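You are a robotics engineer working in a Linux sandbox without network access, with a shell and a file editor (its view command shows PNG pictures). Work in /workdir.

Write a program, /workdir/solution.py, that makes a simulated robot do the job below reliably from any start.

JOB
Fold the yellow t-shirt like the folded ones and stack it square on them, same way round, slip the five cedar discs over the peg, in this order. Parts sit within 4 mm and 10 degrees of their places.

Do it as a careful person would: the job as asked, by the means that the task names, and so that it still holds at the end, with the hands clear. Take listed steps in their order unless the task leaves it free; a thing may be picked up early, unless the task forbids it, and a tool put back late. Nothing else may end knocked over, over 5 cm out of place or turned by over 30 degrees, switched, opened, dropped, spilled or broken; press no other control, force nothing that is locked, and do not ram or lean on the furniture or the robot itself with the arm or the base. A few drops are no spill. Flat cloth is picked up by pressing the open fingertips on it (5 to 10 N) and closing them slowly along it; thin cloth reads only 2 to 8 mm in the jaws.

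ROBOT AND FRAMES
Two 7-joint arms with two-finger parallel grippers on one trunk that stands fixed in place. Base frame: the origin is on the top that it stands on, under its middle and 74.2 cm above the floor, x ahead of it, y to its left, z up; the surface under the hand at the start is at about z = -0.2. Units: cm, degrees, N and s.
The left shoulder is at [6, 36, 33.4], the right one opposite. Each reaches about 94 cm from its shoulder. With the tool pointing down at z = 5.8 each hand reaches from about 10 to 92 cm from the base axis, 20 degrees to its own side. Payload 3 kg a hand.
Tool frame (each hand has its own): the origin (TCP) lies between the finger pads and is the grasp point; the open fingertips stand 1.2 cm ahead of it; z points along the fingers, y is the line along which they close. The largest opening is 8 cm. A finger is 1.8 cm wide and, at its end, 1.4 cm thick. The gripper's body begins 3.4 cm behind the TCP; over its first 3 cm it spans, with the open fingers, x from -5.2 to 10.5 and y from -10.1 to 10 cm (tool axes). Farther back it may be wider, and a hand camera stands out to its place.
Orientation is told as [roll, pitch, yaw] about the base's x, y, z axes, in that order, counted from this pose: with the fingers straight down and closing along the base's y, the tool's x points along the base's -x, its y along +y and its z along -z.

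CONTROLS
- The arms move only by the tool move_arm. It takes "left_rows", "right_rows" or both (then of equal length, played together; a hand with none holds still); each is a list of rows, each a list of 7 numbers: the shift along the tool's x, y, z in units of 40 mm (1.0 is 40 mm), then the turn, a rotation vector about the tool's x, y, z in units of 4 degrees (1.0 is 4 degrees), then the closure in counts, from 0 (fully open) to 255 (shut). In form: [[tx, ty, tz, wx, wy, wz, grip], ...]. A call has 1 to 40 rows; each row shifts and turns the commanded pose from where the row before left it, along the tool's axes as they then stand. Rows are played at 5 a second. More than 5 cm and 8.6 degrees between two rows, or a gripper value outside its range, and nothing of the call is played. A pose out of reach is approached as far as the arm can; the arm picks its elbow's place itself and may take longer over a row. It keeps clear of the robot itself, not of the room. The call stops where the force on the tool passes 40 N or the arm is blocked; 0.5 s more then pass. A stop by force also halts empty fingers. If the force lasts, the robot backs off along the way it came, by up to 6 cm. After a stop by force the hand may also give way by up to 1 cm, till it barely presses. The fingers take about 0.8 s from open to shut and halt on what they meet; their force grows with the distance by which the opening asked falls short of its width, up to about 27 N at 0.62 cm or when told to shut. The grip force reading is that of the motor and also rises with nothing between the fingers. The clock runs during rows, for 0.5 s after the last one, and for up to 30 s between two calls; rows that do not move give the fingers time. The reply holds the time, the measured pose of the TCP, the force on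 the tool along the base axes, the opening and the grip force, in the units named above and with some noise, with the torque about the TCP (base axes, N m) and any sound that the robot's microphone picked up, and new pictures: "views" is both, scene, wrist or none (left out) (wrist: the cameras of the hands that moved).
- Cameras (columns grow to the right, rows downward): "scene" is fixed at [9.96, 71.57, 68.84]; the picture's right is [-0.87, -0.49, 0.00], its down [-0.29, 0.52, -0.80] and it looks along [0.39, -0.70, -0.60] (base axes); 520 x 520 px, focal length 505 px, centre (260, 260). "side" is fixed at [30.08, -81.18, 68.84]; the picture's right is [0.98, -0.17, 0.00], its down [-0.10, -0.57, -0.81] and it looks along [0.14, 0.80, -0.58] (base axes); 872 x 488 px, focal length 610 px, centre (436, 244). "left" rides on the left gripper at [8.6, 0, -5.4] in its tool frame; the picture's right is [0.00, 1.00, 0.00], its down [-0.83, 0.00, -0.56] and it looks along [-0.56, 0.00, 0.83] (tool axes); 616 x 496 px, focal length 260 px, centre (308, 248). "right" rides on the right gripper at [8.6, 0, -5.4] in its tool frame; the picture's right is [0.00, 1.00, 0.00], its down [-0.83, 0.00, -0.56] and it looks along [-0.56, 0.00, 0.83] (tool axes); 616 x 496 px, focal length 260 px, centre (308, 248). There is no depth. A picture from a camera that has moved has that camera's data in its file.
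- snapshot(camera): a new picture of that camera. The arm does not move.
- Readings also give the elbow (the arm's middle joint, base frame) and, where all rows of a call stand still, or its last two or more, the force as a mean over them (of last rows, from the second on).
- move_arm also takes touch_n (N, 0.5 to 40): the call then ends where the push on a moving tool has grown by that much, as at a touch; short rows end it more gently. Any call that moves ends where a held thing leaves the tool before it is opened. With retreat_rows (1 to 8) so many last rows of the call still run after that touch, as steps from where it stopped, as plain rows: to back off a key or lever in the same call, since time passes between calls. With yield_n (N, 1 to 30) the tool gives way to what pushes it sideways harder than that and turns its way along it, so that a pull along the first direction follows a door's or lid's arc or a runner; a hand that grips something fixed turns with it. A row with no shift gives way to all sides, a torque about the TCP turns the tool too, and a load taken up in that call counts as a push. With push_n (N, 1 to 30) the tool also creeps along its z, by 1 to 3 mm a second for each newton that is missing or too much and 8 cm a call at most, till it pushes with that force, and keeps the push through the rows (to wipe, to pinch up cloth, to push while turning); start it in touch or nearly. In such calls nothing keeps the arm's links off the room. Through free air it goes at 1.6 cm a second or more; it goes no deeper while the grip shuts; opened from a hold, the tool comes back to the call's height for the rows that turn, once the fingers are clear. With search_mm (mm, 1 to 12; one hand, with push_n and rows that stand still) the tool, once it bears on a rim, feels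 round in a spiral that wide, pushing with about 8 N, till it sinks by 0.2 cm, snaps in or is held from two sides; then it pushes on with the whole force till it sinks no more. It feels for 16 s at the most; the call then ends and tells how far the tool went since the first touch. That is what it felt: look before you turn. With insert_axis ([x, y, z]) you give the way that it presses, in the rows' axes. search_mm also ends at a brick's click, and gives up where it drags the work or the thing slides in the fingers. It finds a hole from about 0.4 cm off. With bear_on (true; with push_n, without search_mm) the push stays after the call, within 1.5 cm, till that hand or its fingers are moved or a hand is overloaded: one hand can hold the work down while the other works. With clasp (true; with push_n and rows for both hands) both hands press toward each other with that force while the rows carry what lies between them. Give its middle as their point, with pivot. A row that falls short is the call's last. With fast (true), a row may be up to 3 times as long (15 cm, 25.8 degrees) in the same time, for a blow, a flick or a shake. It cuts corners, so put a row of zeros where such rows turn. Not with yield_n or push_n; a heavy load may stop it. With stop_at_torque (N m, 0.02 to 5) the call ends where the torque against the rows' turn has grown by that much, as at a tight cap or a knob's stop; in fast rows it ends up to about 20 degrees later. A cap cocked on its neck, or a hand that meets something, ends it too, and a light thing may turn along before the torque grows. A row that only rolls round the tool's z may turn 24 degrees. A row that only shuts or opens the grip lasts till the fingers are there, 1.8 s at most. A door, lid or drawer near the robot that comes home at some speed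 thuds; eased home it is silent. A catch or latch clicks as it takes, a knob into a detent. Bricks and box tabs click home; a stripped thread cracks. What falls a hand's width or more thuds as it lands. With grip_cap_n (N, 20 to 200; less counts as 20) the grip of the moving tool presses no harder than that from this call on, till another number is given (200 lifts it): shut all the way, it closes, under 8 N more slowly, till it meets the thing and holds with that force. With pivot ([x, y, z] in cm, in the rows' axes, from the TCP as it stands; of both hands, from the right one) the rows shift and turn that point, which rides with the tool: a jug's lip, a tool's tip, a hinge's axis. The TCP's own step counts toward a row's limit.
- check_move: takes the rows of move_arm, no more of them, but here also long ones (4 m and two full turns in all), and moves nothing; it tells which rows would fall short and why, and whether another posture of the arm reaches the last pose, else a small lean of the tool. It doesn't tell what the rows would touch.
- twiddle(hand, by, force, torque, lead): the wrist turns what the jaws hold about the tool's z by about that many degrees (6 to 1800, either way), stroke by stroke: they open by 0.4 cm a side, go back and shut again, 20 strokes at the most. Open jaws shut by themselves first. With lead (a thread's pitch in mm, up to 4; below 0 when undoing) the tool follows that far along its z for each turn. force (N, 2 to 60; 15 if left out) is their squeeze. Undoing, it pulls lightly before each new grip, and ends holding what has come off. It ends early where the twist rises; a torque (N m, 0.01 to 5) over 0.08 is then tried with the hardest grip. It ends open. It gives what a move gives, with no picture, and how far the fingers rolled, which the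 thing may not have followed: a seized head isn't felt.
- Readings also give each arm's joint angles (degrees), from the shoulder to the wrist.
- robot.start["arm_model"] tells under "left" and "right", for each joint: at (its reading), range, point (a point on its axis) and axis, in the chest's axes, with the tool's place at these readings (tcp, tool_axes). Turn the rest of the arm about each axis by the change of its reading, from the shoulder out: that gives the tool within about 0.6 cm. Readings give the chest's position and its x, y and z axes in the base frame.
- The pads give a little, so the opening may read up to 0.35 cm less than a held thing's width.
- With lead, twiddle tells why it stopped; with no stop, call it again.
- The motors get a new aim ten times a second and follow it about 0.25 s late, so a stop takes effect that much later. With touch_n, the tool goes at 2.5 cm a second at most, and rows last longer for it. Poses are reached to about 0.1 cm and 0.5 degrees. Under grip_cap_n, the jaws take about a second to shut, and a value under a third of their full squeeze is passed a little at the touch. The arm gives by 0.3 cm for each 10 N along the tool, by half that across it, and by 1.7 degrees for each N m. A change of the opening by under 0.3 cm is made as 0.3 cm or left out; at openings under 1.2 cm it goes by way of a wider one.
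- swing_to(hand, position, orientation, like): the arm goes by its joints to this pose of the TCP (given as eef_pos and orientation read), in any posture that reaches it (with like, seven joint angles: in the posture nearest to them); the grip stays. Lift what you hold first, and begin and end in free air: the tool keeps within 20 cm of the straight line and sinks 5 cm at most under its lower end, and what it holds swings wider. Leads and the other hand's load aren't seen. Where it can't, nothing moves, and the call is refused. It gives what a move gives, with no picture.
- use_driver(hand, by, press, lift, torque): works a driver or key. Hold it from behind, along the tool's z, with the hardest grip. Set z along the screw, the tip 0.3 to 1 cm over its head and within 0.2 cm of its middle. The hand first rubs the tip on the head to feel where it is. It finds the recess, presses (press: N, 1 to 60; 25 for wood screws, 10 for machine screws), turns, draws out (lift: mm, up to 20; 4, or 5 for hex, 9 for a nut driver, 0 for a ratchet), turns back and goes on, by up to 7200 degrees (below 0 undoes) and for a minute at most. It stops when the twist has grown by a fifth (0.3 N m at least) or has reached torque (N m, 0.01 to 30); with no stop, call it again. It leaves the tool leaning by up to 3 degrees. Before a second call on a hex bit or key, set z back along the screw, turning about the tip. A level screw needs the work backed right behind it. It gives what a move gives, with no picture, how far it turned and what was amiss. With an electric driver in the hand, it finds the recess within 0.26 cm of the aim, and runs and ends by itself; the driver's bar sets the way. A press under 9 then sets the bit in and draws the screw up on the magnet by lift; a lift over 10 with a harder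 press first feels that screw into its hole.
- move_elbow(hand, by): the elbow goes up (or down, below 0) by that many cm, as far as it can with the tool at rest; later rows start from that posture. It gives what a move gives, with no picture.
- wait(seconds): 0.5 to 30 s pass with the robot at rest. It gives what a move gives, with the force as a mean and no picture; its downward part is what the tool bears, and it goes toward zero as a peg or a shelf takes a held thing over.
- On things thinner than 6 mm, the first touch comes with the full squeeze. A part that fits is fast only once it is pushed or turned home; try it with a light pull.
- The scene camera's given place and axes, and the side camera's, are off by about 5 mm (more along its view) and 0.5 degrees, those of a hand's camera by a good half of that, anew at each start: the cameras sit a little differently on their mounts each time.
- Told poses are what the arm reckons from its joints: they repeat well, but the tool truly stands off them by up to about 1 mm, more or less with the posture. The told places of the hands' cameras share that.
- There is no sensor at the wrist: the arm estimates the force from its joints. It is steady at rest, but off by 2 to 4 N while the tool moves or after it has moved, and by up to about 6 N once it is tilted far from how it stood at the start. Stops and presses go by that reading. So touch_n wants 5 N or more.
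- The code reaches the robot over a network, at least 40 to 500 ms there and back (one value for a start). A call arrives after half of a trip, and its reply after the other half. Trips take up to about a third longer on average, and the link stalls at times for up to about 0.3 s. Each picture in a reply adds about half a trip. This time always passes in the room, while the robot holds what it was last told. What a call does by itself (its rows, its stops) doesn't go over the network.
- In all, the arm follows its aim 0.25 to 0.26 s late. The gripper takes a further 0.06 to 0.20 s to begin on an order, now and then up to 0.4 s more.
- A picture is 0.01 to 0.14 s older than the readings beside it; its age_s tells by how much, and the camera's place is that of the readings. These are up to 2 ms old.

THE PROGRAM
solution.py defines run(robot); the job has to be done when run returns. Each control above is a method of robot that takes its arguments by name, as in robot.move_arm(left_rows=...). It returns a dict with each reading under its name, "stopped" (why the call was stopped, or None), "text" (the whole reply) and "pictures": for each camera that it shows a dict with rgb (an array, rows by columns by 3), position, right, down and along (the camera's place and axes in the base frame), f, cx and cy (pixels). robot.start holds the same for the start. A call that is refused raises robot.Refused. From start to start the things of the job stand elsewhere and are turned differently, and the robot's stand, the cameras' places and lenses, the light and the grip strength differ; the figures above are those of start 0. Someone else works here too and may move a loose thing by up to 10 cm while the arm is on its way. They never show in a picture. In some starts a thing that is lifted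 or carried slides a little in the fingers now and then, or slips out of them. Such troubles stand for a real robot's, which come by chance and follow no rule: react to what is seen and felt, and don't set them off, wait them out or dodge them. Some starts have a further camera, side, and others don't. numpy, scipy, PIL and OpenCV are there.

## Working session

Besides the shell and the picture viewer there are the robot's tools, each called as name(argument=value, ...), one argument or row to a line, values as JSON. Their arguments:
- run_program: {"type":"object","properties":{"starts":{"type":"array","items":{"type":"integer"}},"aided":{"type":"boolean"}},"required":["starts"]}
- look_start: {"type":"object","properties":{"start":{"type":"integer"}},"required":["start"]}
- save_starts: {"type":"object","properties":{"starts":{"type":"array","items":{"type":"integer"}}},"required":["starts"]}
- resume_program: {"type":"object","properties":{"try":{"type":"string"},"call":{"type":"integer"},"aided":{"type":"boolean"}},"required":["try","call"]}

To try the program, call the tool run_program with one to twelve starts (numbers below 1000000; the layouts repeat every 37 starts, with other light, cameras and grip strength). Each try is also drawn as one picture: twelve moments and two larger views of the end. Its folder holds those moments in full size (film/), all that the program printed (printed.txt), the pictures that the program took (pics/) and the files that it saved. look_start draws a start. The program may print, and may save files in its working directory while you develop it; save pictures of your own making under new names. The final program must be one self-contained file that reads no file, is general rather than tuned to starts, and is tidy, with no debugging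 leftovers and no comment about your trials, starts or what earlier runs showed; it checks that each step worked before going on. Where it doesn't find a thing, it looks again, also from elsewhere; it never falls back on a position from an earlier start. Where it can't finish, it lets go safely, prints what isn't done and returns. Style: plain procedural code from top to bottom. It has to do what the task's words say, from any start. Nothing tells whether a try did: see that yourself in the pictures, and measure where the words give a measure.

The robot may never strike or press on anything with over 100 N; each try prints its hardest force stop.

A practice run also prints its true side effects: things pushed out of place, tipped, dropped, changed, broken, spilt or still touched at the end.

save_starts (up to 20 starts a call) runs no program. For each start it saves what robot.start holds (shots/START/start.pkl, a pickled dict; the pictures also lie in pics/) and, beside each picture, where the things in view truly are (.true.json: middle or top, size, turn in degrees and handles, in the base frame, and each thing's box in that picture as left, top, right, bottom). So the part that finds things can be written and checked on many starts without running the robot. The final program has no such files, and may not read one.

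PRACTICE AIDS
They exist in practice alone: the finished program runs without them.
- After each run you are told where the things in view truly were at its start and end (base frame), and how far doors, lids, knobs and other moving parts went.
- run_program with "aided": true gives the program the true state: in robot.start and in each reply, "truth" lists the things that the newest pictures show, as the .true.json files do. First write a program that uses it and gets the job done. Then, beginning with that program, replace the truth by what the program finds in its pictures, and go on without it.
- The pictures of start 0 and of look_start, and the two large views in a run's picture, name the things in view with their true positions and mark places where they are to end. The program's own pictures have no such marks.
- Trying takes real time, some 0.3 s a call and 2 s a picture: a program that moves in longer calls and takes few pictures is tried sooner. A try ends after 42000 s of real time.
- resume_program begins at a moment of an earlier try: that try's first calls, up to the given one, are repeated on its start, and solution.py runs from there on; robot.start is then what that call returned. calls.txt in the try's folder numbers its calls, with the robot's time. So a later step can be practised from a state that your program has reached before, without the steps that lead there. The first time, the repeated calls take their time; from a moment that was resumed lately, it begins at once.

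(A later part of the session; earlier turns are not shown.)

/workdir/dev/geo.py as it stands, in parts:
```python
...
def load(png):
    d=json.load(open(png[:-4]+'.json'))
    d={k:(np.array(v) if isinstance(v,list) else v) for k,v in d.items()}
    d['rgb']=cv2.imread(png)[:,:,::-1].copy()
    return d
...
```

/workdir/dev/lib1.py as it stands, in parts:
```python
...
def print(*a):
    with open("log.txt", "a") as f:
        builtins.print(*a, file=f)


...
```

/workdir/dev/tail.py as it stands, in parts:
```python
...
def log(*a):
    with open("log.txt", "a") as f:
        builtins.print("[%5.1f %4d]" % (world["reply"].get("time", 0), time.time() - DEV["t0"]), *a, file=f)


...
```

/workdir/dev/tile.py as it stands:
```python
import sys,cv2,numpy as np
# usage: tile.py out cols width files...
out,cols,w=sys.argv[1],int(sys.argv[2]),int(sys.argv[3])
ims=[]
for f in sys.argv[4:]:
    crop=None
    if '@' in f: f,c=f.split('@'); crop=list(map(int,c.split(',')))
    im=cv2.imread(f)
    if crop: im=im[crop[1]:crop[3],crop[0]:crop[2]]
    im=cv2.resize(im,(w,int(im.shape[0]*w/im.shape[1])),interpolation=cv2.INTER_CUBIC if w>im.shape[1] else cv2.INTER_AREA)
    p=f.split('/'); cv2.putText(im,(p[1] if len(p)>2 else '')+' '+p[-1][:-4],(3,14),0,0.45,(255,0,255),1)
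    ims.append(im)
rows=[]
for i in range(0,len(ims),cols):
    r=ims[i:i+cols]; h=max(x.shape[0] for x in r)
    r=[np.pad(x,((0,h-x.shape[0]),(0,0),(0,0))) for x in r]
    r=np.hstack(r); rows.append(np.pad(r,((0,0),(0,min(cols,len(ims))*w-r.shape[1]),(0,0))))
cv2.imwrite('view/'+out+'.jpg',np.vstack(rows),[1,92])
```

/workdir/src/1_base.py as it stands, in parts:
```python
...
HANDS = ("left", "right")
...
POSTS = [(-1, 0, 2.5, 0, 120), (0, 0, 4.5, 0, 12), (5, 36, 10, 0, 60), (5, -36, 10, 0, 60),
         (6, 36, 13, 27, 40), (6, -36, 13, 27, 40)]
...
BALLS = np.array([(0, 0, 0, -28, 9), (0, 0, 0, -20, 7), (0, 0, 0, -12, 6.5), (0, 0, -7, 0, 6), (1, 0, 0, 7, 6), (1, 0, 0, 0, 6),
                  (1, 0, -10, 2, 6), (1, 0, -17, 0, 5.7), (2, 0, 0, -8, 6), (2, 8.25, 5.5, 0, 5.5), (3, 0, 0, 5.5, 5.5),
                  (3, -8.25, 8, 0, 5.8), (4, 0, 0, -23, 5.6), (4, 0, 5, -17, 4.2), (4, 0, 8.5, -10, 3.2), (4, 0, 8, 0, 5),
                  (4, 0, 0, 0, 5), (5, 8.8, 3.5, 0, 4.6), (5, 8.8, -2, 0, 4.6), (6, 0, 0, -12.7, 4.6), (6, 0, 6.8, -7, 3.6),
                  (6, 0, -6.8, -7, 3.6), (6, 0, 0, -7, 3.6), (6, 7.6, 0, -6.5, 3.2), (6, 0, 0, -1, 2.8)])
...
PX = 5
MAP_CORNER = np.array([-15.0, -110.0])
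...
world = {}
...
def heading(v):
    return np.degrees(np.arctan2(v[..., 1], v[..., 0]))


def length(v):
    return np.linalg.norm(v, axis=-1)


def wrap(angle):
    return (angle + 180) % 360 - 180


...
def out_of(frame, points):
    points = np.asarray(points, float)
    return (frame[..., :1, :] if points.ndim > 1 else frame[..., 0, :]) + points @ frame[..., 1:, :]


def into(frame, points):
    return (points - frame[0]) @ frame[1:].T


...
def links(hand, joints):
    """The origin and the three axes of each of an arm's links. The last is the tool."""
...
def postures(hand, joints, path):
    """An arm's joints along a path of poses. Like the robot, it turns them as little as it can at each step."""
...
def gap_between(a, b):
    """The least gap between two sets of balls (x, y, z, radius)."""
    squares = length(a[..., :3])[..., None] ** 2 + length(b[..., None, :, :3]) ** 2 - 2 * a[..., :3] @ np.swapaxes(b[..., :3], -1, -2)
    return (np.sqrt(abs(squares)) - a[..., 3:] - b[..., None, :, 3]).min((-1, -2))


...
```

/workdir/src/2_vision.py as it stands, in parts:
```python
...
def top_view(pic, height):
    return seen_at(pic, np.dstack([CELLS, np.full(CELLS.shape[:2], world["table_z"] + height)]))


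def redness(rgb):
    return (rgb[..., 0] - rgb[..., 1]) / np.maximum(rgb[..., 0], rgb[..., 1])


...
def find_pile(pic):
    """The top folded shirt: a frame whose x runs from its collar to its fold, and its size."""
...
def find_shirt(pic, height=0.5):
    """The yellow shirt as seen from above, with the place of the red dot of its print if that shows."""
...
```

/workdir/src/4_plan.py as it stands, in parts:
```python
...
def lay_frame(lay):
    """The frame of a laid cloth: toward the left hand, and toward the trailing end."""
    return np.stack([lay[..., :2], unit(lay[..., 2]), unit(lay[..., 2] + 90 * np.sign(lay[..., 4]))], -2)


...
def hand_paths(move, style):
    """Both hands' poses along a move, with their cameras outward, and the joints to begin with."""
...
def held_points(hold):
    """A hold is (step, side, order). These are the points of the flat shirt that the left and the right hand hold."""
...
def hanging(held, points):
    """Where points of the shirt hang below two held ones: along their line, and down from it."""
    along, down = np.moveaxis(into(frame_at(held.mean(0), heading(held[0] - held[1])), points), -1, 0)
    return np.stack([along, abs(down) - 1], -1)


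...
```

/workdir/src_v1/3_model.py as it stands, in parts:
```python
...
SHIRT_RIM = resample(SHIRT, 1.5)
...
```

View /workdir/view/out.jpg

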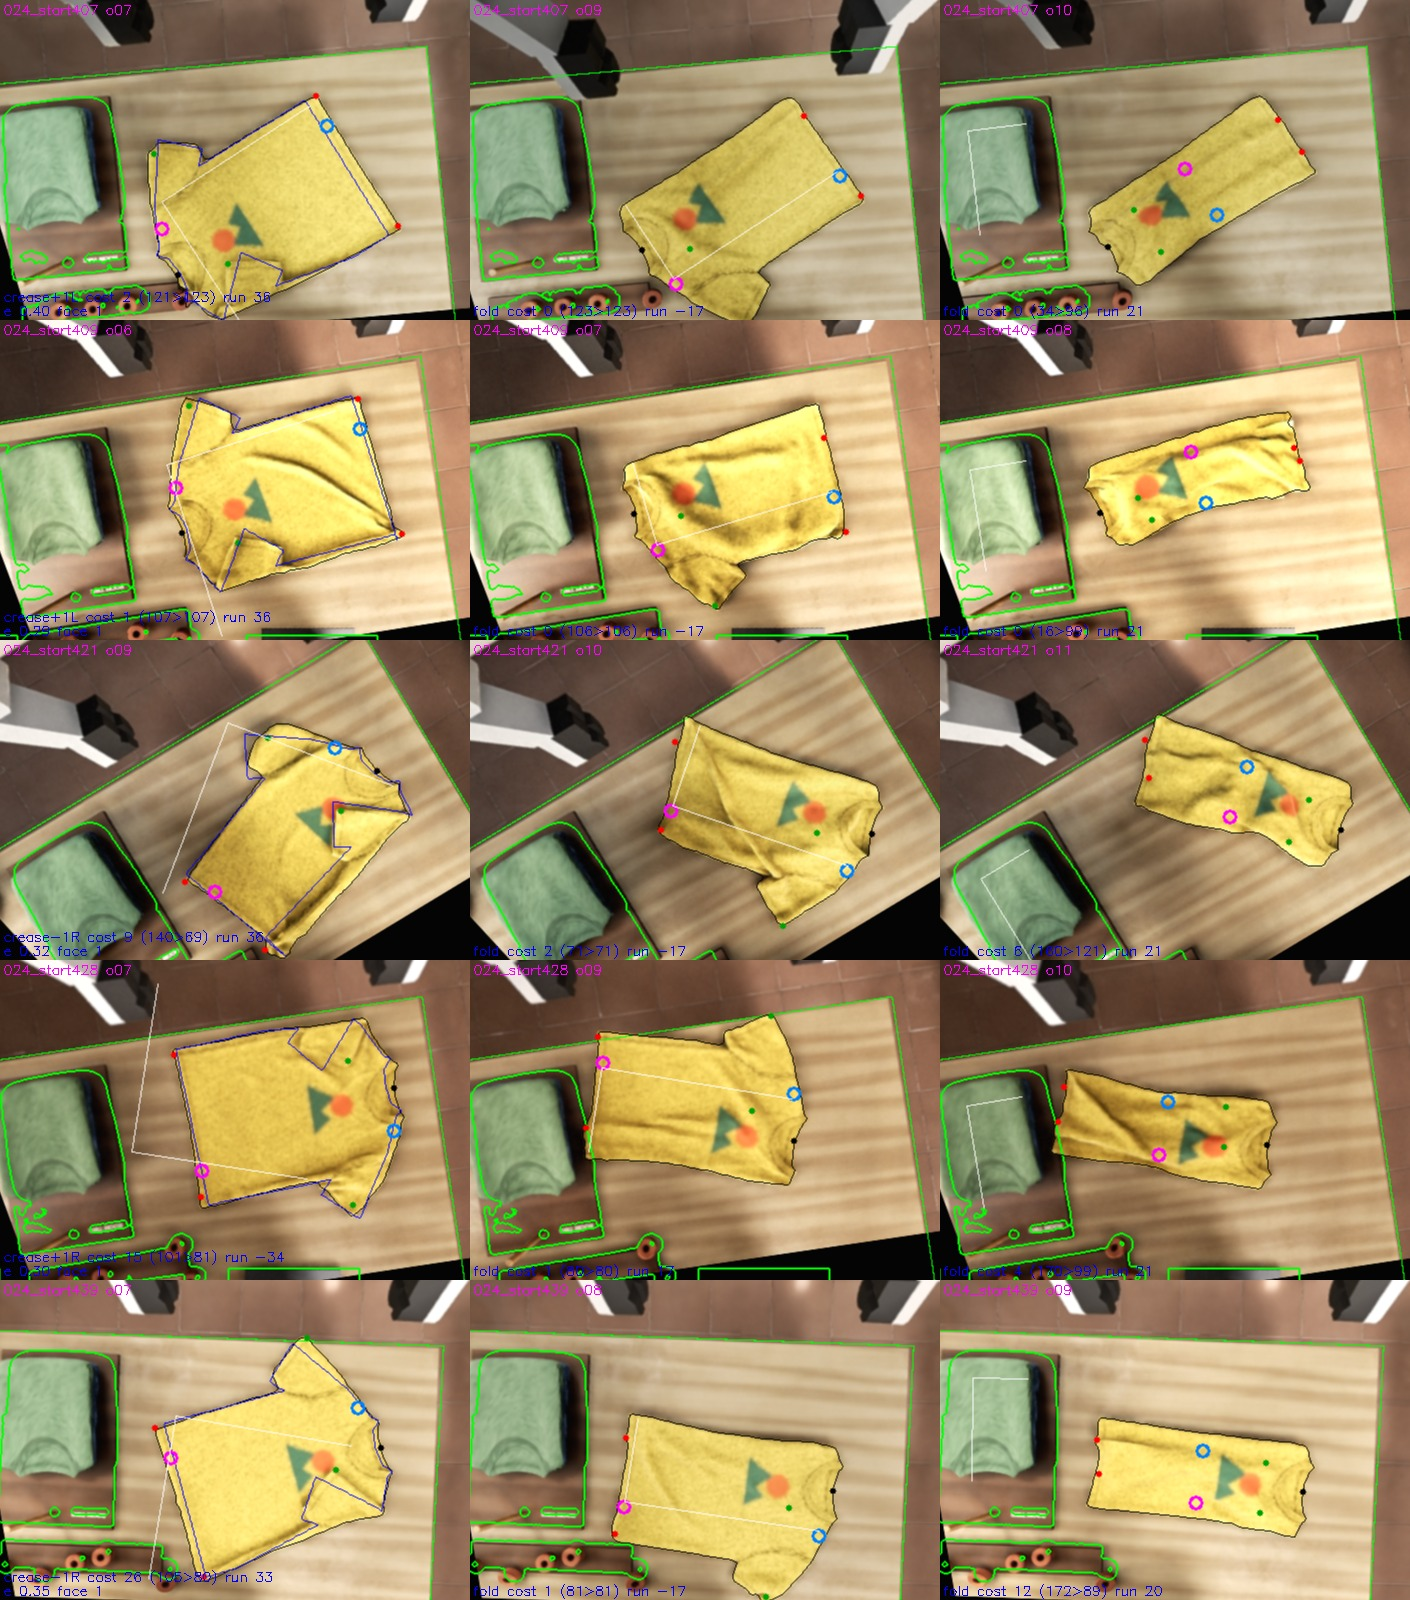

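```bash
cd /workdir && cat > dev/tland.py <<'EOF'
exec(open('/workdir/dev/tplan.py').read().split("if __name__")[0])
import collections
R=collections.defaultdict(list); D=[]
for d in sorted(glob.glob('/workdir/runs/%s_start*'%sys.argv[1])):
    world.update(pickle.load(open(d+'/world.pkl','rb'))); log=open(d+'/log.txt').read()
    for f in sorted(glob.glob(d+'/m??.pkl')):
        n=int(f[-6:-4]); m=pickle.load(open(f,'rb'))
        part=log.split('look o%02d'%n)[1].split('look o')[0]
        if 'hold' not in m or 'give_up' in part or not os.path.exists(d+'/o%02d.pkl'%(n+1)): continue
        pic,t=pickle.load(open(d+'/o%02d.pkl'%(n+1),'rb')); s=find_shirt(pic)
        o=into(lay_frame(m['lay']),s['outline']); sh=hanging(held_points(m['hold']),SHIRT_RIM)
        w=float(part.split('stretched to ')[-1].split()[0])
        R[m['hold'][0]].append(np.r_[o.min(0)-sh.min(0),o.max(0)-sh.max(0),abs(m['lay'][4])-sh[:,1].max()-1,m['start'][3],w])
    for f in sorted(glob.glob(d+'/o??.pkl'))[3:]:
        pic,t=pickle.load(open(f,'rb')); s=find_shirt(pic); r=cv2.GaussianBlur(redness(s['rgb']),(0,0),.6*PX); inner=s['depth']>1
        r=r[inner]-np.median(r[inner]); D.append((r.max(),r.min(),s['dot'] is not None))
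np.set_printoptions(linewidth=200,suppress=True)
for k,v in R.items():
    v=np.array(v); print(k,len(v),'[umin dmin umax dmax run-drop w0 w]\n',np.percentile(v,[10,50,90],axis=0).round(1),'w-w0',np.percentile(v[:,6]-v[:,5],[10,50,90]).round(1))
D=np.array(D); print('dot',np.sort(D[D[:,2]>0,0]).round(2),'\nno',np.sort(D[D[:,2]==0,0]).round(2),'\ntri',np.sort(D[:,1]).round(2))
EOF
python3 dev/tland.py 024; cat > /tmp/t.py <<'EOF'
exec(open('/workdir/dev/tplan.py').read().split("if __name__")[0])
for j in [[37,-4,51,155,-15,39,70],[39,12,46,147,-47,34,74],[52,11,33,146,-38,35,71],[48,25,39,137,-59,42,98],[49,46,31,88,-8,68,45],[-46,-88,24,174,49,106,-89]]+[[134,-16,-39,134,-26,38,-15,0],[126,-16,-32,137,-22,35,23,0],[68,-37,26,154,18,37,-10,0],[146,-50,-47,150,-55,55,42,0]]:
    h='left' if len(j)==7 else 'right'
    fr=links(h,np.array(j[:7],float))[BALLS[:,0].astype(int)]; m=out_of(fr,BALLS[:,None,1:4])[:,0]
    d=length(m[:,:2]-POSTS[0][:2])-BALLS[:,4]-2.5; i=d.argmin(); b=np.c_[m,BALLS[:,4]]
    print(h,'tcp',m[-1].round(),'pole gap %.1f ball %d'%(d[i],i),m[i].round(1),'self %.1f'%gap_between(b[:8],b[13:]),'fore-hand %.1f'%gap_between(b[11:15],b[20:]))
EOF
python3 /tmp/t.py; ls runs/024_start413/pics | head -8; python3 dev/tile.py out 4 400 $(ls runs/024_start413/pics/*.png | head -8)
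```

```text
sleeves 19 [umin dmin umax dmax run-drop w0 w]
 [[-3.2 -5.6 -7.6 -3.   2.8 39.1 45.9]
 [-1.4 -3.5 -1.9  0.1  4.  42.2 48.7]
 [ 3.  -1.4  2.5  3.2  4.  46.6 51.7]] w-w0 [4.2 6.4 9.5]
diagonal 11 [umin dmin umax dmax run-drop w0 w]
 [[-5.2 -6.7 -9.3 -1.7  2.5 40.9 52. ]
 [-1.8 -2.6  2.2  0.6  4.  45.1 52.3]
 [ 2.5 -0.3  3.6  1.3  4.  48.6 52.5]] w-w0 [ 3.6  7.2 11.3]
edge 12 [umin dmin umax dmax run-drop w0 w]
 [[-1.8 -3.  -0.1 -4.9 -0.6 34.4 37.8]
 [-1.2 -1.9  0.4 -0.3  0.7 35.6 39.4]
 [ 0.4 -0.3  1.5  1.3  3.7 37.  39.6]] w-w0 [2.5 3.7 4.8]
crease 7 [umin dmin umax dmax run-drop w0 w]
 [[-1.9 -0.8  0.6 -0.2  0.3 37.5 38.7]
 [-1.4 -0.1  1.2  0.6  1.6 38.7 39. ]
 [-0.1  0.3  2.2  1.   2.7 39.1 39.1]] w-w0 [-0.3  0.3  1.3]
dot [0.09 0.26 0.27 0.29 0.3  0.31 0.31 0.31 0.31 0.31 0.32 0.32 0.32 0.32 0.33 0.33 0.33 0.33 0.33 0.34 0.34 0.34 0.35 0.36 0.37 0.38 0.38 0.38 0.39 0.39 0.4  0.4  0.4  0.41 0.42 0.44 0.44 0.45 0.45
 0.45 0.51] 
no [0.05 0.07 0.07 0.07 0.07 0.07 0.08 0.08 0.08 0.08 0.08 0.08 0.08 0.08 0.09 0.09 0.09 0.1  0.1  0.1  0.1  0.1  0.1  0.11 0.11 0.11 0.12 0.12 0.12 0.12 0.12 0.13 0.13 0.14 0.14 0.14 0.15 0.15 0.16
 0.17 0.18 0.21 0.21 0.21 0.21 0.23 0.23 0.25] 
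tri [-0.45 -0.44 -0.44 -0.44 -0.44 -0.44 -0.43 -0.42 -0.42 -0.41 -0.41 -0.41 -0.4  -0.4  -0.4  -0.4  -0.4  -0.4  -0.4  -0.39 -0.39 -0.39 -0.39 -0.39 -0.38 -0.38 -0.38 -0.38 -0.38 -0.37 -0.37 -0.37 -0.37
 -0.36 -0.36 -0.36 -0.36 -0.35 -0.34 -0.34 -0.34 -0.3  -0.3  -0.29 -0.29 -0.29 -0.28 -0.28 -0.28 -0.27 -0.27 -0.26 -0.22 -0.22 -0.2  -0.19 -0.1  -0.08 -0.07 -0.06 -0.06 -0.06 -0.06 -0.06 -0.05 -0.05
 -0.05 -0.04 -0.04 -0.04 -0.04 -0.04 -0.04 -0.04 -0.03 -0.03 -0.02 -0.02 -0.02 -0.02 -0.02 -0.02 -0.01 -0.01 -0.01 -0.01 -0.01 -0.01 -0.01]
left tcp [10. -1. 14.] pole gap -1.8 ball 23 [ 2.2  2.2 18.9] self 15.9 fore-hand 17.2
left tcp [10. -7. 11.] pole gap -1.0 ball 23 [ 3.6 -0.8 15.7] self 20.3 fore-hand 17.5
left tcp [10. -7. 11.] pole gap -0.6 ball 23 [ 3.9 -1.4 15.6] self 20.1 fore-hand 17.4
left tcp [  9. -10.   7.] pole gap 0.5 ball 23 [ 1.8 -5.5 10.9] self 23.1 fore-hand 17.9
left tcp [ 21. -27.  13.] pole gap 12.2 ball 10 [16.1 10.7 52.3] self 28.5 fore-hand 15.4
left tcp [26. 31. 33.] pole gap 3.6 ball 10 [-9.8  7.6 39.8] self 1.0 fore-hand 11.3
right tcp [ 3. 18. 38.] pole gap -6.4 ball 15 [-2.  -0.2 51.1] self 18.6 fore-hand 18.6
right tcp [ 3. 17. 37.] pole gap -6.0 ball 15 [-2.1 -1.1 50.3] self 18.2 fore-hand 17.9
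right tcp [ 4.  6. 37.] pole gap -3.2 ball 18 [ 2.9 -0.7 53.3] self 16.4 fore-hand 18.9
right tcp [ 4.  7. 38.] pole gap -2.7 ball 18 [ 3.3 -0.8 53.7] self 12.9 fore-hand 16.8
000_left.json
000_left.png
000_right.json
000_right.png
000_scene.json
000_scene.png
000_side.json
000_side.png
```

View /workdir/view/out.jpg

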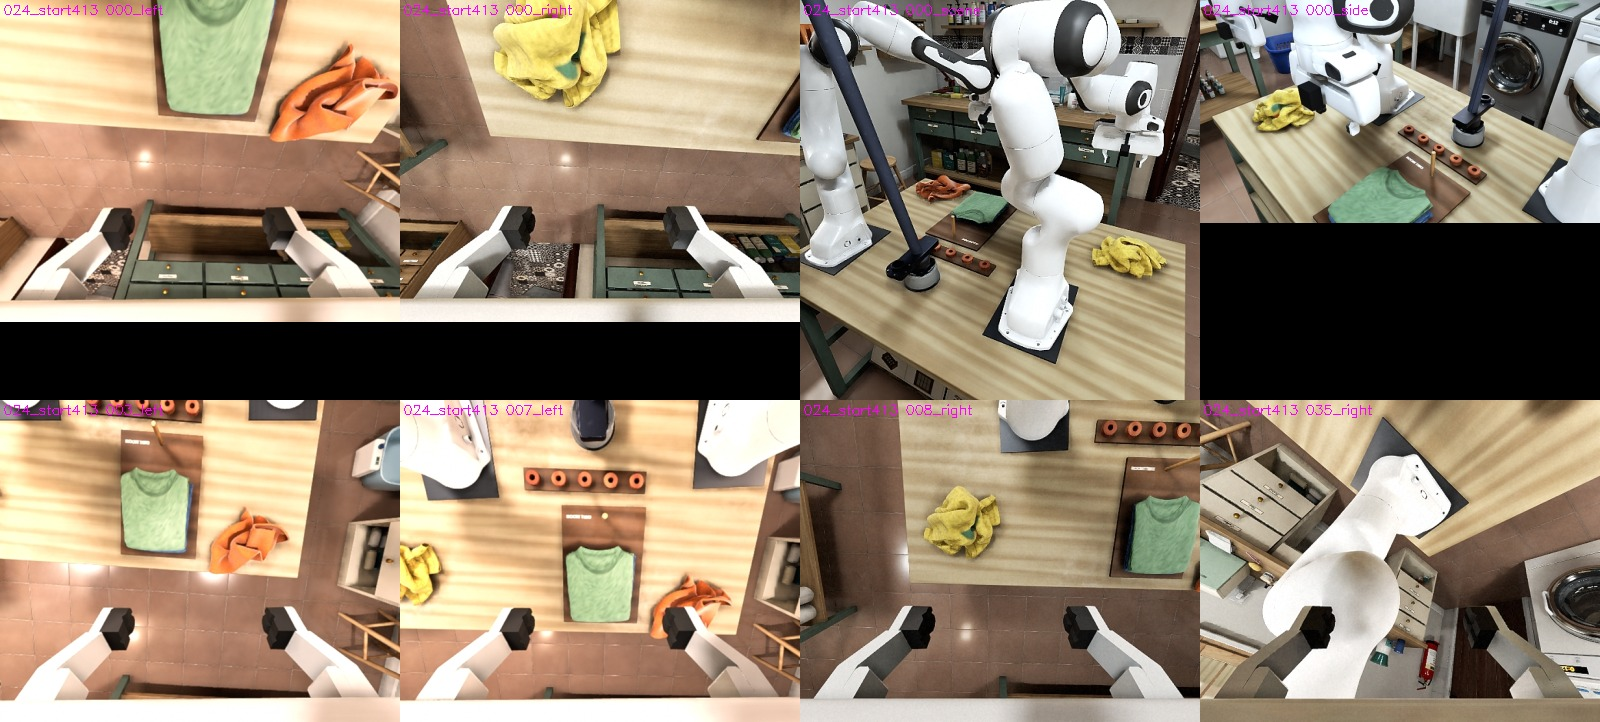

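```bash
cd /workdir && cat > dev/tpile.py <<'EOF'
exec(open('/workdir/dev/tplan.py').read().split("if __name__")[0])
import json
def load(f):
    p=json.load(open(f[:-4]+'.json')); p={k:np.array(v) if isinstance(v,list) else v for k,v in p.items()}; p['rgb']=cv2.imread(f)[...,::-1]; return p
if __name__=='__main__':
  ims=[]
  for d in sorted(glob.glob('/workdir/runs/024_start*')+glob.glob('/workdir/runs/022_start*')):
    w=pickle.load(open(d+'/world.pkl','rb')); out=[]
    for f in sorted(glob.glob(d+'/pics/*_left.png'))[1:4]:
        world['table_z']=w['table_z']; pic=load(f); p=find_pile(pic)
        out.append(p and '%5.1f %s %s'%(wrap(heading(p['frame'][1])-heading(w['work'][1])),p['size'].round(1),'' if p['whole'] else 'CUT'))
        if p and abs(p['size']-(22.2,18.6)).max()>1.3:
            rgb=np.clip(top_view(pic,4.2)[0],0,255).astype('uint8')[...,::-1].copy(); rgb[p['mask']&~ndimage.binary_erosion(p['mask'])]=(0,0,255)
            c=((w['pile']['frame'][0]-MAP_CORNER)*PX)[::-1]; ims.append(cv2.getRectSubPix(rgb,(200,200),tuple(map(float,c)))[::-1,::-1])
    print(d[-12:],out)
  if ims: cv2.imwrite('/workdir/view/out.jpg',np.hstack(ims[:8]))
EOF
python3 dev/tpile.py
```

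```text
022_start407 ['  2.5 [22.6 18.7] ', ' -0.5 [22.8 19.1] ', '  0.0 [22.5 19.1] ']
022_start413 ['  3.0 [22.5 18.7] ', '  3.0 [22.1 18.4] ', '  1.0 [21.9 18.4] ']
022_start416 ['  3.5 [22.3 18.6] ', '  0.0 [22.  18.5] ', '  1.0 [21.8 18.3] ']
022_start421 ['  1.0 [21.9 18.2] ', '  1.5 [22.  18.4] ', '  1.0 [22.  18.4] ']
022_start424 ['  1.5 [21.8 18. ] CUT', ' -0.5 [22.  18.6] ', '  1.0 [21.7 18.4] ']
022_start432 ['  3.0 [22.1 18.2] ', '  2.0 [21.9 18.3] ', '  1.0 [21.9 18.4] ']
022_start436 ['  0.0 [22.1 18.5] ', ' -1.5 [22.5 18.7] ', ' -1.0 [22.1 18.6] ']
022_start439 ['  0.5 [22.  18.6] ', '  3.5 [22.2 18.5] ', ' -1.0 [22.1 18.5] ']
024_start407 ['  2.0 [22.5 18.6] ', '  2.0 [22.6 18.9] ', '  3.0 [22.5 18.9] ']
024_start409 ['  1.5 [21.9 18.4] ', '  0.0 [22.1 18.6] ', '  2.0 [21.9 18.5] ']
024_start413 ['  3.5 [22.6 18.8] ', '-86.0 [23.2 15.6] CUT', '  1.5 [22.3 19.2] ']
024_start416 ['  1.0 [22.2 18.6] ', '  1.5 [21.9 18.4] ', '  0.0 [21.8 18.4] ']
024_start420 ['  1.0 [21.9 18.5] ', '  3.5 [22.2 18.3] ', '  1.0 [21.9 18.4] ']
024_start421 ['  1.5 [21.9 18. ] ', '  0.0 [22.1 18.5] ', ' -1.0 [22.3 18.5] ']
024_start424 ['  2.5 [21.9 18. ] CUT', '  0.0 [22.  18.5] ', '  1.0 [21.7 18.4] ']
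024_start428 ['  1.0 [22.2 18.8] ', '  2.5 [22.  18.5] ', '  1.0 [22.1 18.6] ']
024_start431 ['  1.5 [22.  18.8] ', '  1.0 [22.  18.5] ', '  1.0 [21.9 18.3] ']
024_start435 [' -0.5 [22.1 18.5] ', '  2.5 [21.9 18.4] ', '  1.0 [21.8 18.3] ']
024_start436 ['  0.0 [22.  18.5] ', '  0.0 [22.3 18.6] ', ' -1.0 [22.1 18.8] ']
024_start439 ['  0.5 [22.  18.5] ', '  3.0 [22.1 18.5] ', '  2.0 [22.  18.2] ']
```

View /workdir/view/out.jpg

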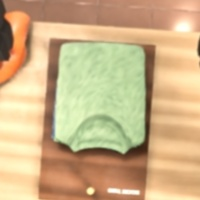

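```bash
cd /workdir && grep -h -A4 "MOVE fold.*run 2" runs/024_start4{39,07}/log.txt | cut -c1-300; cat > /tmp/t.py <<'EOF'
exec(open('/workdir/dev/tplan.py').read().split("if __name__")[0])
def balls(h,j):
    fr=links(h,np.array(j,float))[BALLS[:,0].astype(int)]; return np.c_[out_of(fr,BALLS[:,None,1:4])[:,0],BALLS[:,4]]
def rep(jl,jr):
    a,b=balls('left',jl),balls('right',jr); d=length(a[:,None,:3]-b[:,:3])-a[:,3:]-b[:,3]
    print([(int(i//len(a)),int(i%len(a)),round(d.flat[i],1)) for i in np.argsort(d.ravel())[:5]],a[-1].round(),b[-1].round())
rep([3,69,56,81,-43,60,-84],[-4,23,30,154,40,-13,-52])
for d,n in (('407',10),('439',9),('428',10),('421',11),('409',8)):
    world.update(pickle.load(open('runs/024_start%s/world.pkl'%d,'rb'))); m=pickle.load(open('runs/024_start%s/m%02d.pkl'%(d,n),'rb'))
    P,J=hand_paths(m,m['style']); Q={h:postures(h,J[h],P[h]) for h in HANDS}; print(d,Q['left'][2].round(),Q['right'][2].round())
    for k in (1,2,4): rep(Q['left'][k],Q['right'][k])
EOF
python3 /tmp/t.py | sed 's/np.float64//g'; cat dev/tcol.py | head -40
```

```text
[281.3 1343]  MOVE fold cost 12 (172>89) run 20 Lpole1.3@0 arms0.7@4 [-16, 20, 44, 20, -20, 14, -18, 20, 24, 12, -10, 16]
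[291.2 1349]    remark: ['the left wrist leant on something, up to 6 N'] [7.99, 7.99] []
[301.4 1378]    stretched to 10.6 of 10.5 [[-0.5, -0.1, 2.7], [-1.7, 1.2, 7.7]]
[307.0 1474]    pinch True [('left', 0.47, 22.9, 1.6, 6.0), ('right', 0.83, 20.7, 1.9, 6.4)]
[318.4 1678]    stack_on_pile True
--
[318.5 1479]  MOVE fold cost 0 (34>96) run 21  [-9, 16, 17, 12, 4, 15, 4, 15, 7, 15, -1, 13]
[329.7 1486]    remark: ['left hand short: row 4 (row 4: the arm would meet the other arm; short by 2.2 cm and 0.0 degrees)'] [6.98, 7.0] [[3, 69, 56, 81, -43, 60, -84], [-4, 23, 30, 154, 40, -13, -52]]
[334.9 1507]    stretched to 11.3 of 11.2 [[-0.7, 1.5, 2.7], [-2.7, 1.5, 5.0]]
[345.2 1683]    pinch True [('left', 0.85, 11.8, 1.8, 7.2), ('right', 0.62, 28.9, 1.8, 7.0)]
[355.5 1850]    remark: ['right hand short: row 2 (row 2: the arm is stretched; short by 1.7 cm and 0.0 degrees)'] [2.5, 2.49] [[-48, 61, 60, 103, -41, 62, -56], [33, 80, 15, 28, 5, 77, -62]]
[(24, 24, (6.3)), (24, 22, (7.5)), (21, 20, (7.9)), (22, 22, (8.0)), (20, 21, (8.0))] [ 55. -15.   8.   3.] [ 46. -21.   6.   3.]
407 [  45.   56.   -2.   81.   22.   49. -117.] [ -8.  32.  34. 151.  46. -19. -60.]
[(24, 24, (6.1)), (21, 20, (7.7)), (22, 22, (7.7)), (20, 21, (7.7)), (22, 24, (8.1))] [ 55. -15.  10.   3.] [ 45. -21.  10.   3.]
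[(24, 24, (6.2)), (16, 15, (6.3)), (20, 21, (7.8)), (22, 22, (7.8)), (21, 20, (7.8))] [ 55. -15.   2.   3.] [ 45. -21.   2.   3.]
[(24, 24, (6.2)), (20, 21, (7.8)), (22, 22, (7.8)), (21, 20, (7.8)), (24, 22, (8.2))] [ 55. -15.  29.   3.] [ 45. -21.  29.   3.]
439 [ 78.  74. -17.  54.  -2.  45.  68.] [  11.   29.  -13.  133.   13.   39. -187.]
[(15, 15, (3.5)), (15, 14, (5.4)), (24, 24, (5.5)), (15, 16, (6.8)), (18, 16, (6.8))] [ 38. -38.   9.   3.] [ 49. -39.   9.   3.]
[(15, 15, (3.6)), (24, 24, (5.5)), (15, 16, (6.2)), (15, 14, (6.6)), (18, 16, (6.9))] [ 38. -38.   2.   3.] [ 49. -39.   2.   3.]
[(15, 14, (2.2)), (17, 13, (2.2)), (17, 12, (3.2)), (15, 15, (3.8)), (17, 14, (5.1))] [ 38. -38.  28.   3.] [ 49. -39.  28.   3.]
428 [ 84.  48. -22. 109.  -5.  16.  65.] [  32.   30.  -16.  132.   26.   40. -176.]
[(15, 15, (3.6)), (24, 24, (5.9)), (15, 14, (6.5)), (18, 16, (7.3)), (18, 15, (7.4))] [ 37. -21.  10.   3.] [ 49. -23.  10.   3.]
[(15, 15, (3.6)), (24, 24, (5.9)), (15, 14, (7.0)), (18, 16, (7.1)), (19, 16, (7.9))] [ 37. -21.   2.   3.] [ 49. -23.   2.   3.]
[(17, 14, (2.7)), (17, 13, (3.0)), (15, 15, (4.2)), (18, 14, (5.5)), (24, 24, (5.9))] [ 37. -21.  28.   3.] [ 49. -23.  28.   3.]
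421 [ 67.  48. -16. 105.  -4.  12.  43.] [ -17.   44.   31.  112.  -16.   48. -139.]
[(18, 15, (4.6)), (17, 15, (5.2)), (24, 24, (5.7)), (19, 15, (6.3)), (17, 14, (6.4))] [ 48. -17.  10.   3.] [ 59. -21.  10.   3.]
[(18, 15, (4.6)), (17, 15, (5.2)), (24, 24, (5.7)), (19, 15, (6.3)), (17, 14, (7.5))] [ 48. -17.   3.   3.] [ 59. -21.   3.   3.]
[(17, 14, (2.9)), (18, 15, (4.7)), (17, 15, (5.3)), (18, 14, (5.4)), (24, 24, (5.7))] [ 48. -17.  29.   3.] [ 59. -21.  29.   3.]
409 [  47.   67.    6.   58.    9.   61. -119.] [ 13.  20.   2. 161.   5.  -7.  -6.]
[(24, 24, (5.4)), (19, 19, (5.7)), (21, 20, (5.8)), (22, 22, (5.8)), (20, 21, (5.8))] [ 52. -24.  10.   3.] [ 41. -27.  10.   3.]
[(24, 24, (5.4)), (19, 19, (5.7)), (21, 20, (5.8)), (22, 22, (5.8)), (20, 21, (5.8))] [ 52. -24.   3.   3.] [ 41. -27.   3.   3.]
[(24, 24, (5.4)), (19, 19, (5.7)), (21, 20, (5.8)), (22, 22, (5.8)), (20, 21, (5.8))] [ 52. -24.  29.   3.] [ 41. -27.  29.   3.]
from arm import *
import re,collections
D=data()
# frame index (0..6 links, 7 tool), x,y,z, r
B=np.array([(0,0,-7,0,6),(0,0,0,-12,6.5),(0,0,0,-22,7),(1,0,0,7,6),(1,0,0,0,6),(1,0,-10,2,6),(1,0,-17,0,5.7),(2,0,0,-8,6),(2,8.25,5.5,0,5.5),(3,0,0,5.5,5.5),(3,-8.25,8,0,5.8),
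(4,0,0,-23,5.6),(4,0,5,-17,4.2),(4,0,8.5,-10,3.2),(4,0,8,0,5),(4,0,0,0,5),(5,8.8,3.5,0,4.6),(5,8.8,-2,0,4.6),(6,0,0,8,4.6),
(7,0,6.8,-7,3.6),(7,0,-6.8,-7,3.6),(7,0,0,-7,3.6),(7,7.6,0,-6.5,3.2),(7,0,0,-1,2.8)])
def balls(h,j):
    F=frames(h,to_q(h,j))[B[:,0].astype(int)]; return np.einsum('nij,nj->ni',F[:,:3,:3],B[:,1:4])+F[:,:3,3]
if __name__=='__main__':
  out=collections.defaultdict(list)
  for d in D:
    L,R=[balls(h,d['after'][h]) for h in BASE]
    M=np.linalg.norm(L[:,None]-R,axis=2)-B[:,4,None]-B[:,4]
    k='stop' if d['stopped'] else 'other' if 'meet the other' in d['text'] else 'free' if 'out of' not in d['text'] else 'x'
    out[k].append((round(float(M.min()),1),*map(int,np.unravel_index(M.argmin(),M.shape))))
  for k in ('other','stop'): print(k,str(sorted(out[k])).replace(' ',''))
  print('free',str(sorted(out['free'])[:50]).replace(' ',''))
  for d in D:
    for h in re.findall(r"(left|right) hand out of reach[^\n]*?\(row \d+: the arm would meet the robot's",d['text']):
        P=balls(h,d['after'][h]); pole=np.hypot(P[:,0]+1,P[:,1])-B[:,4]
        M=np.linalg.norm(P[:7,None]-P[11:],axis=2)-B[:7,4,None]-B[11:,4]
        print(h[0],np.round(to_q(h,d['after'][h])).astype(int).tolist(),'pole %.0f'%pole.min(),P[pole.argmin()].round().astype(int).tolist() if pole.min()<12 else '','self %.0f'%M.min(),*(np.unravel_index(M.argmin(),M.shape)+np.array([0,11]) if M.min()<5 else ''))
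```

```bash
cd /workdir && sed -n 104,116p runs/024_start439/calls.txt | cut -c1-250; ls runs/024_start439 runs/024_start439/film | tr '\n' ' '; sed -n 124,132p runs/024_start407/calls.txt | cut -c1-250
```

```text
104 281.3 s swing_to
105 281.4 s snapshot
106 287.3 s swing_to
107 290.0 s swing_to
108 291.2 s move_arm
109 293.6 s swing_to
110 297.9 s swing_to
111 299.4 s move_arm
112 301.4 s move_arm
113 307.0 s move_arm
114 311.4 s move_arm
115 314.6 s move_arm
116 315.6 s move_arm
runs/024_start439: calls.txt film film.png final1.png log.txt m03.pkl m05.pkl m06.pkl m07.pkl m08.pkl m09.pkl o01.pkl o01.png o02.pkl o02.png o03.pkl o03.png o04.pkl o04.png o05.pkl o05.png o06.pkl o06.png o07.pkl o07.png o08.pkl o08.png o09.pkl o09.png o10.pkl o10.png pics printed.txt solution.py world.pkl  runs/024_start439/film: 00_0s.png 01_20s.png 02_39s.png 03_63s.png 04_92s.png 05_115s.png 06_139s.png 07_169s.png 08_208s.png 09_248s.png 10_294s.png 11_328s.png 124 331.2 s move_elbow
125 332.6 s move_arm
126 334.9 s move_arm
127 343.8 s move_arm
128 345.2 s move_arm
129 349.4 s move_arm
130 352.8 s move_arm
131 354.1 s move_arm
132 355.5 s move_arm
```

```bash
cd /workdir && python3 dev/tile.py out 1 1000 runs/024_start439/film/10_294s.png; ls runs/024_start439/pics | tail -8; cat dev/res.py; python3 - <<'EOF'
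import json,glob
for f in sorted(glob.glob('/workdir/runs/024_start439/pics/*.json'))[-7:]:
    print(f[-14:],[round(x) for x in json.load(open(f))['position']])
EOF
```

```text
134_right.json
134_right.png
153_left.json
153_left.png
154_scene.json
154_scene.png
155_side.json
155_side.png


# ---- resume harness
def load_world(robot, run_dir):
    world.update(pickle.load(open("/workdir/runs/%s/world.pkl" % run_dir, "rb")))
    world.update(robot=robot, reply=robot.start, gap=dict.fromkeys(HANDS, 8))


def snap(*cams):
    for c in cams:
        try:
            picture(c)
        except Exception as e:
            log("no", c)
    t = DEV["truth"].get("yellow t-shirt")
    if t:
        c = np.array(t["own_corners"])
        log("   hem apart %.1f sleeves apart %.1f" % (length(c[0] - c[1]), length(c[2] - c[3])), "z", r1(c[:, 2]), "gaps", [(reading(h, "finger_gap"), reading(h, "finger_force")) for h in HANDS])


def final_look():
    pile = world["pile"]["frame"]
    look_from({"left": eye_pose("left", out_of(pile, (0, 0)), 36, heading(pile[1]), 6), "right": rest_pose("right")})
    s = find_shirt(picture("left"), 6)
    f, size = box_of(s["outline"], heading(pile[1]))
    t = DEV["truth"].get("yellow t-shirt")
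    log("FINAL", r1(into(pile, f[0])), r1(wrap(heading(f[1]) - heading(pile[1]))), r1(size), "fill %.2f" % (area(s["mask"]) / size.prod()), t and {k: t[k] for k in ("size", "top_z") if k in t}, t and r1(into(pile, np.array(t["own_corners"] + [t["neck"]])[:, :2])))
100_right.json [51, -42, 49]
117_right.json [51, -42, 49]
/130_left.json [56, 1, 43]
134_right.json [51, -42, 49]
/153_left.json [56, 1, 43]
154_scene.json [64, 43, 78]
/155_side.json [93, -98, 100]
```

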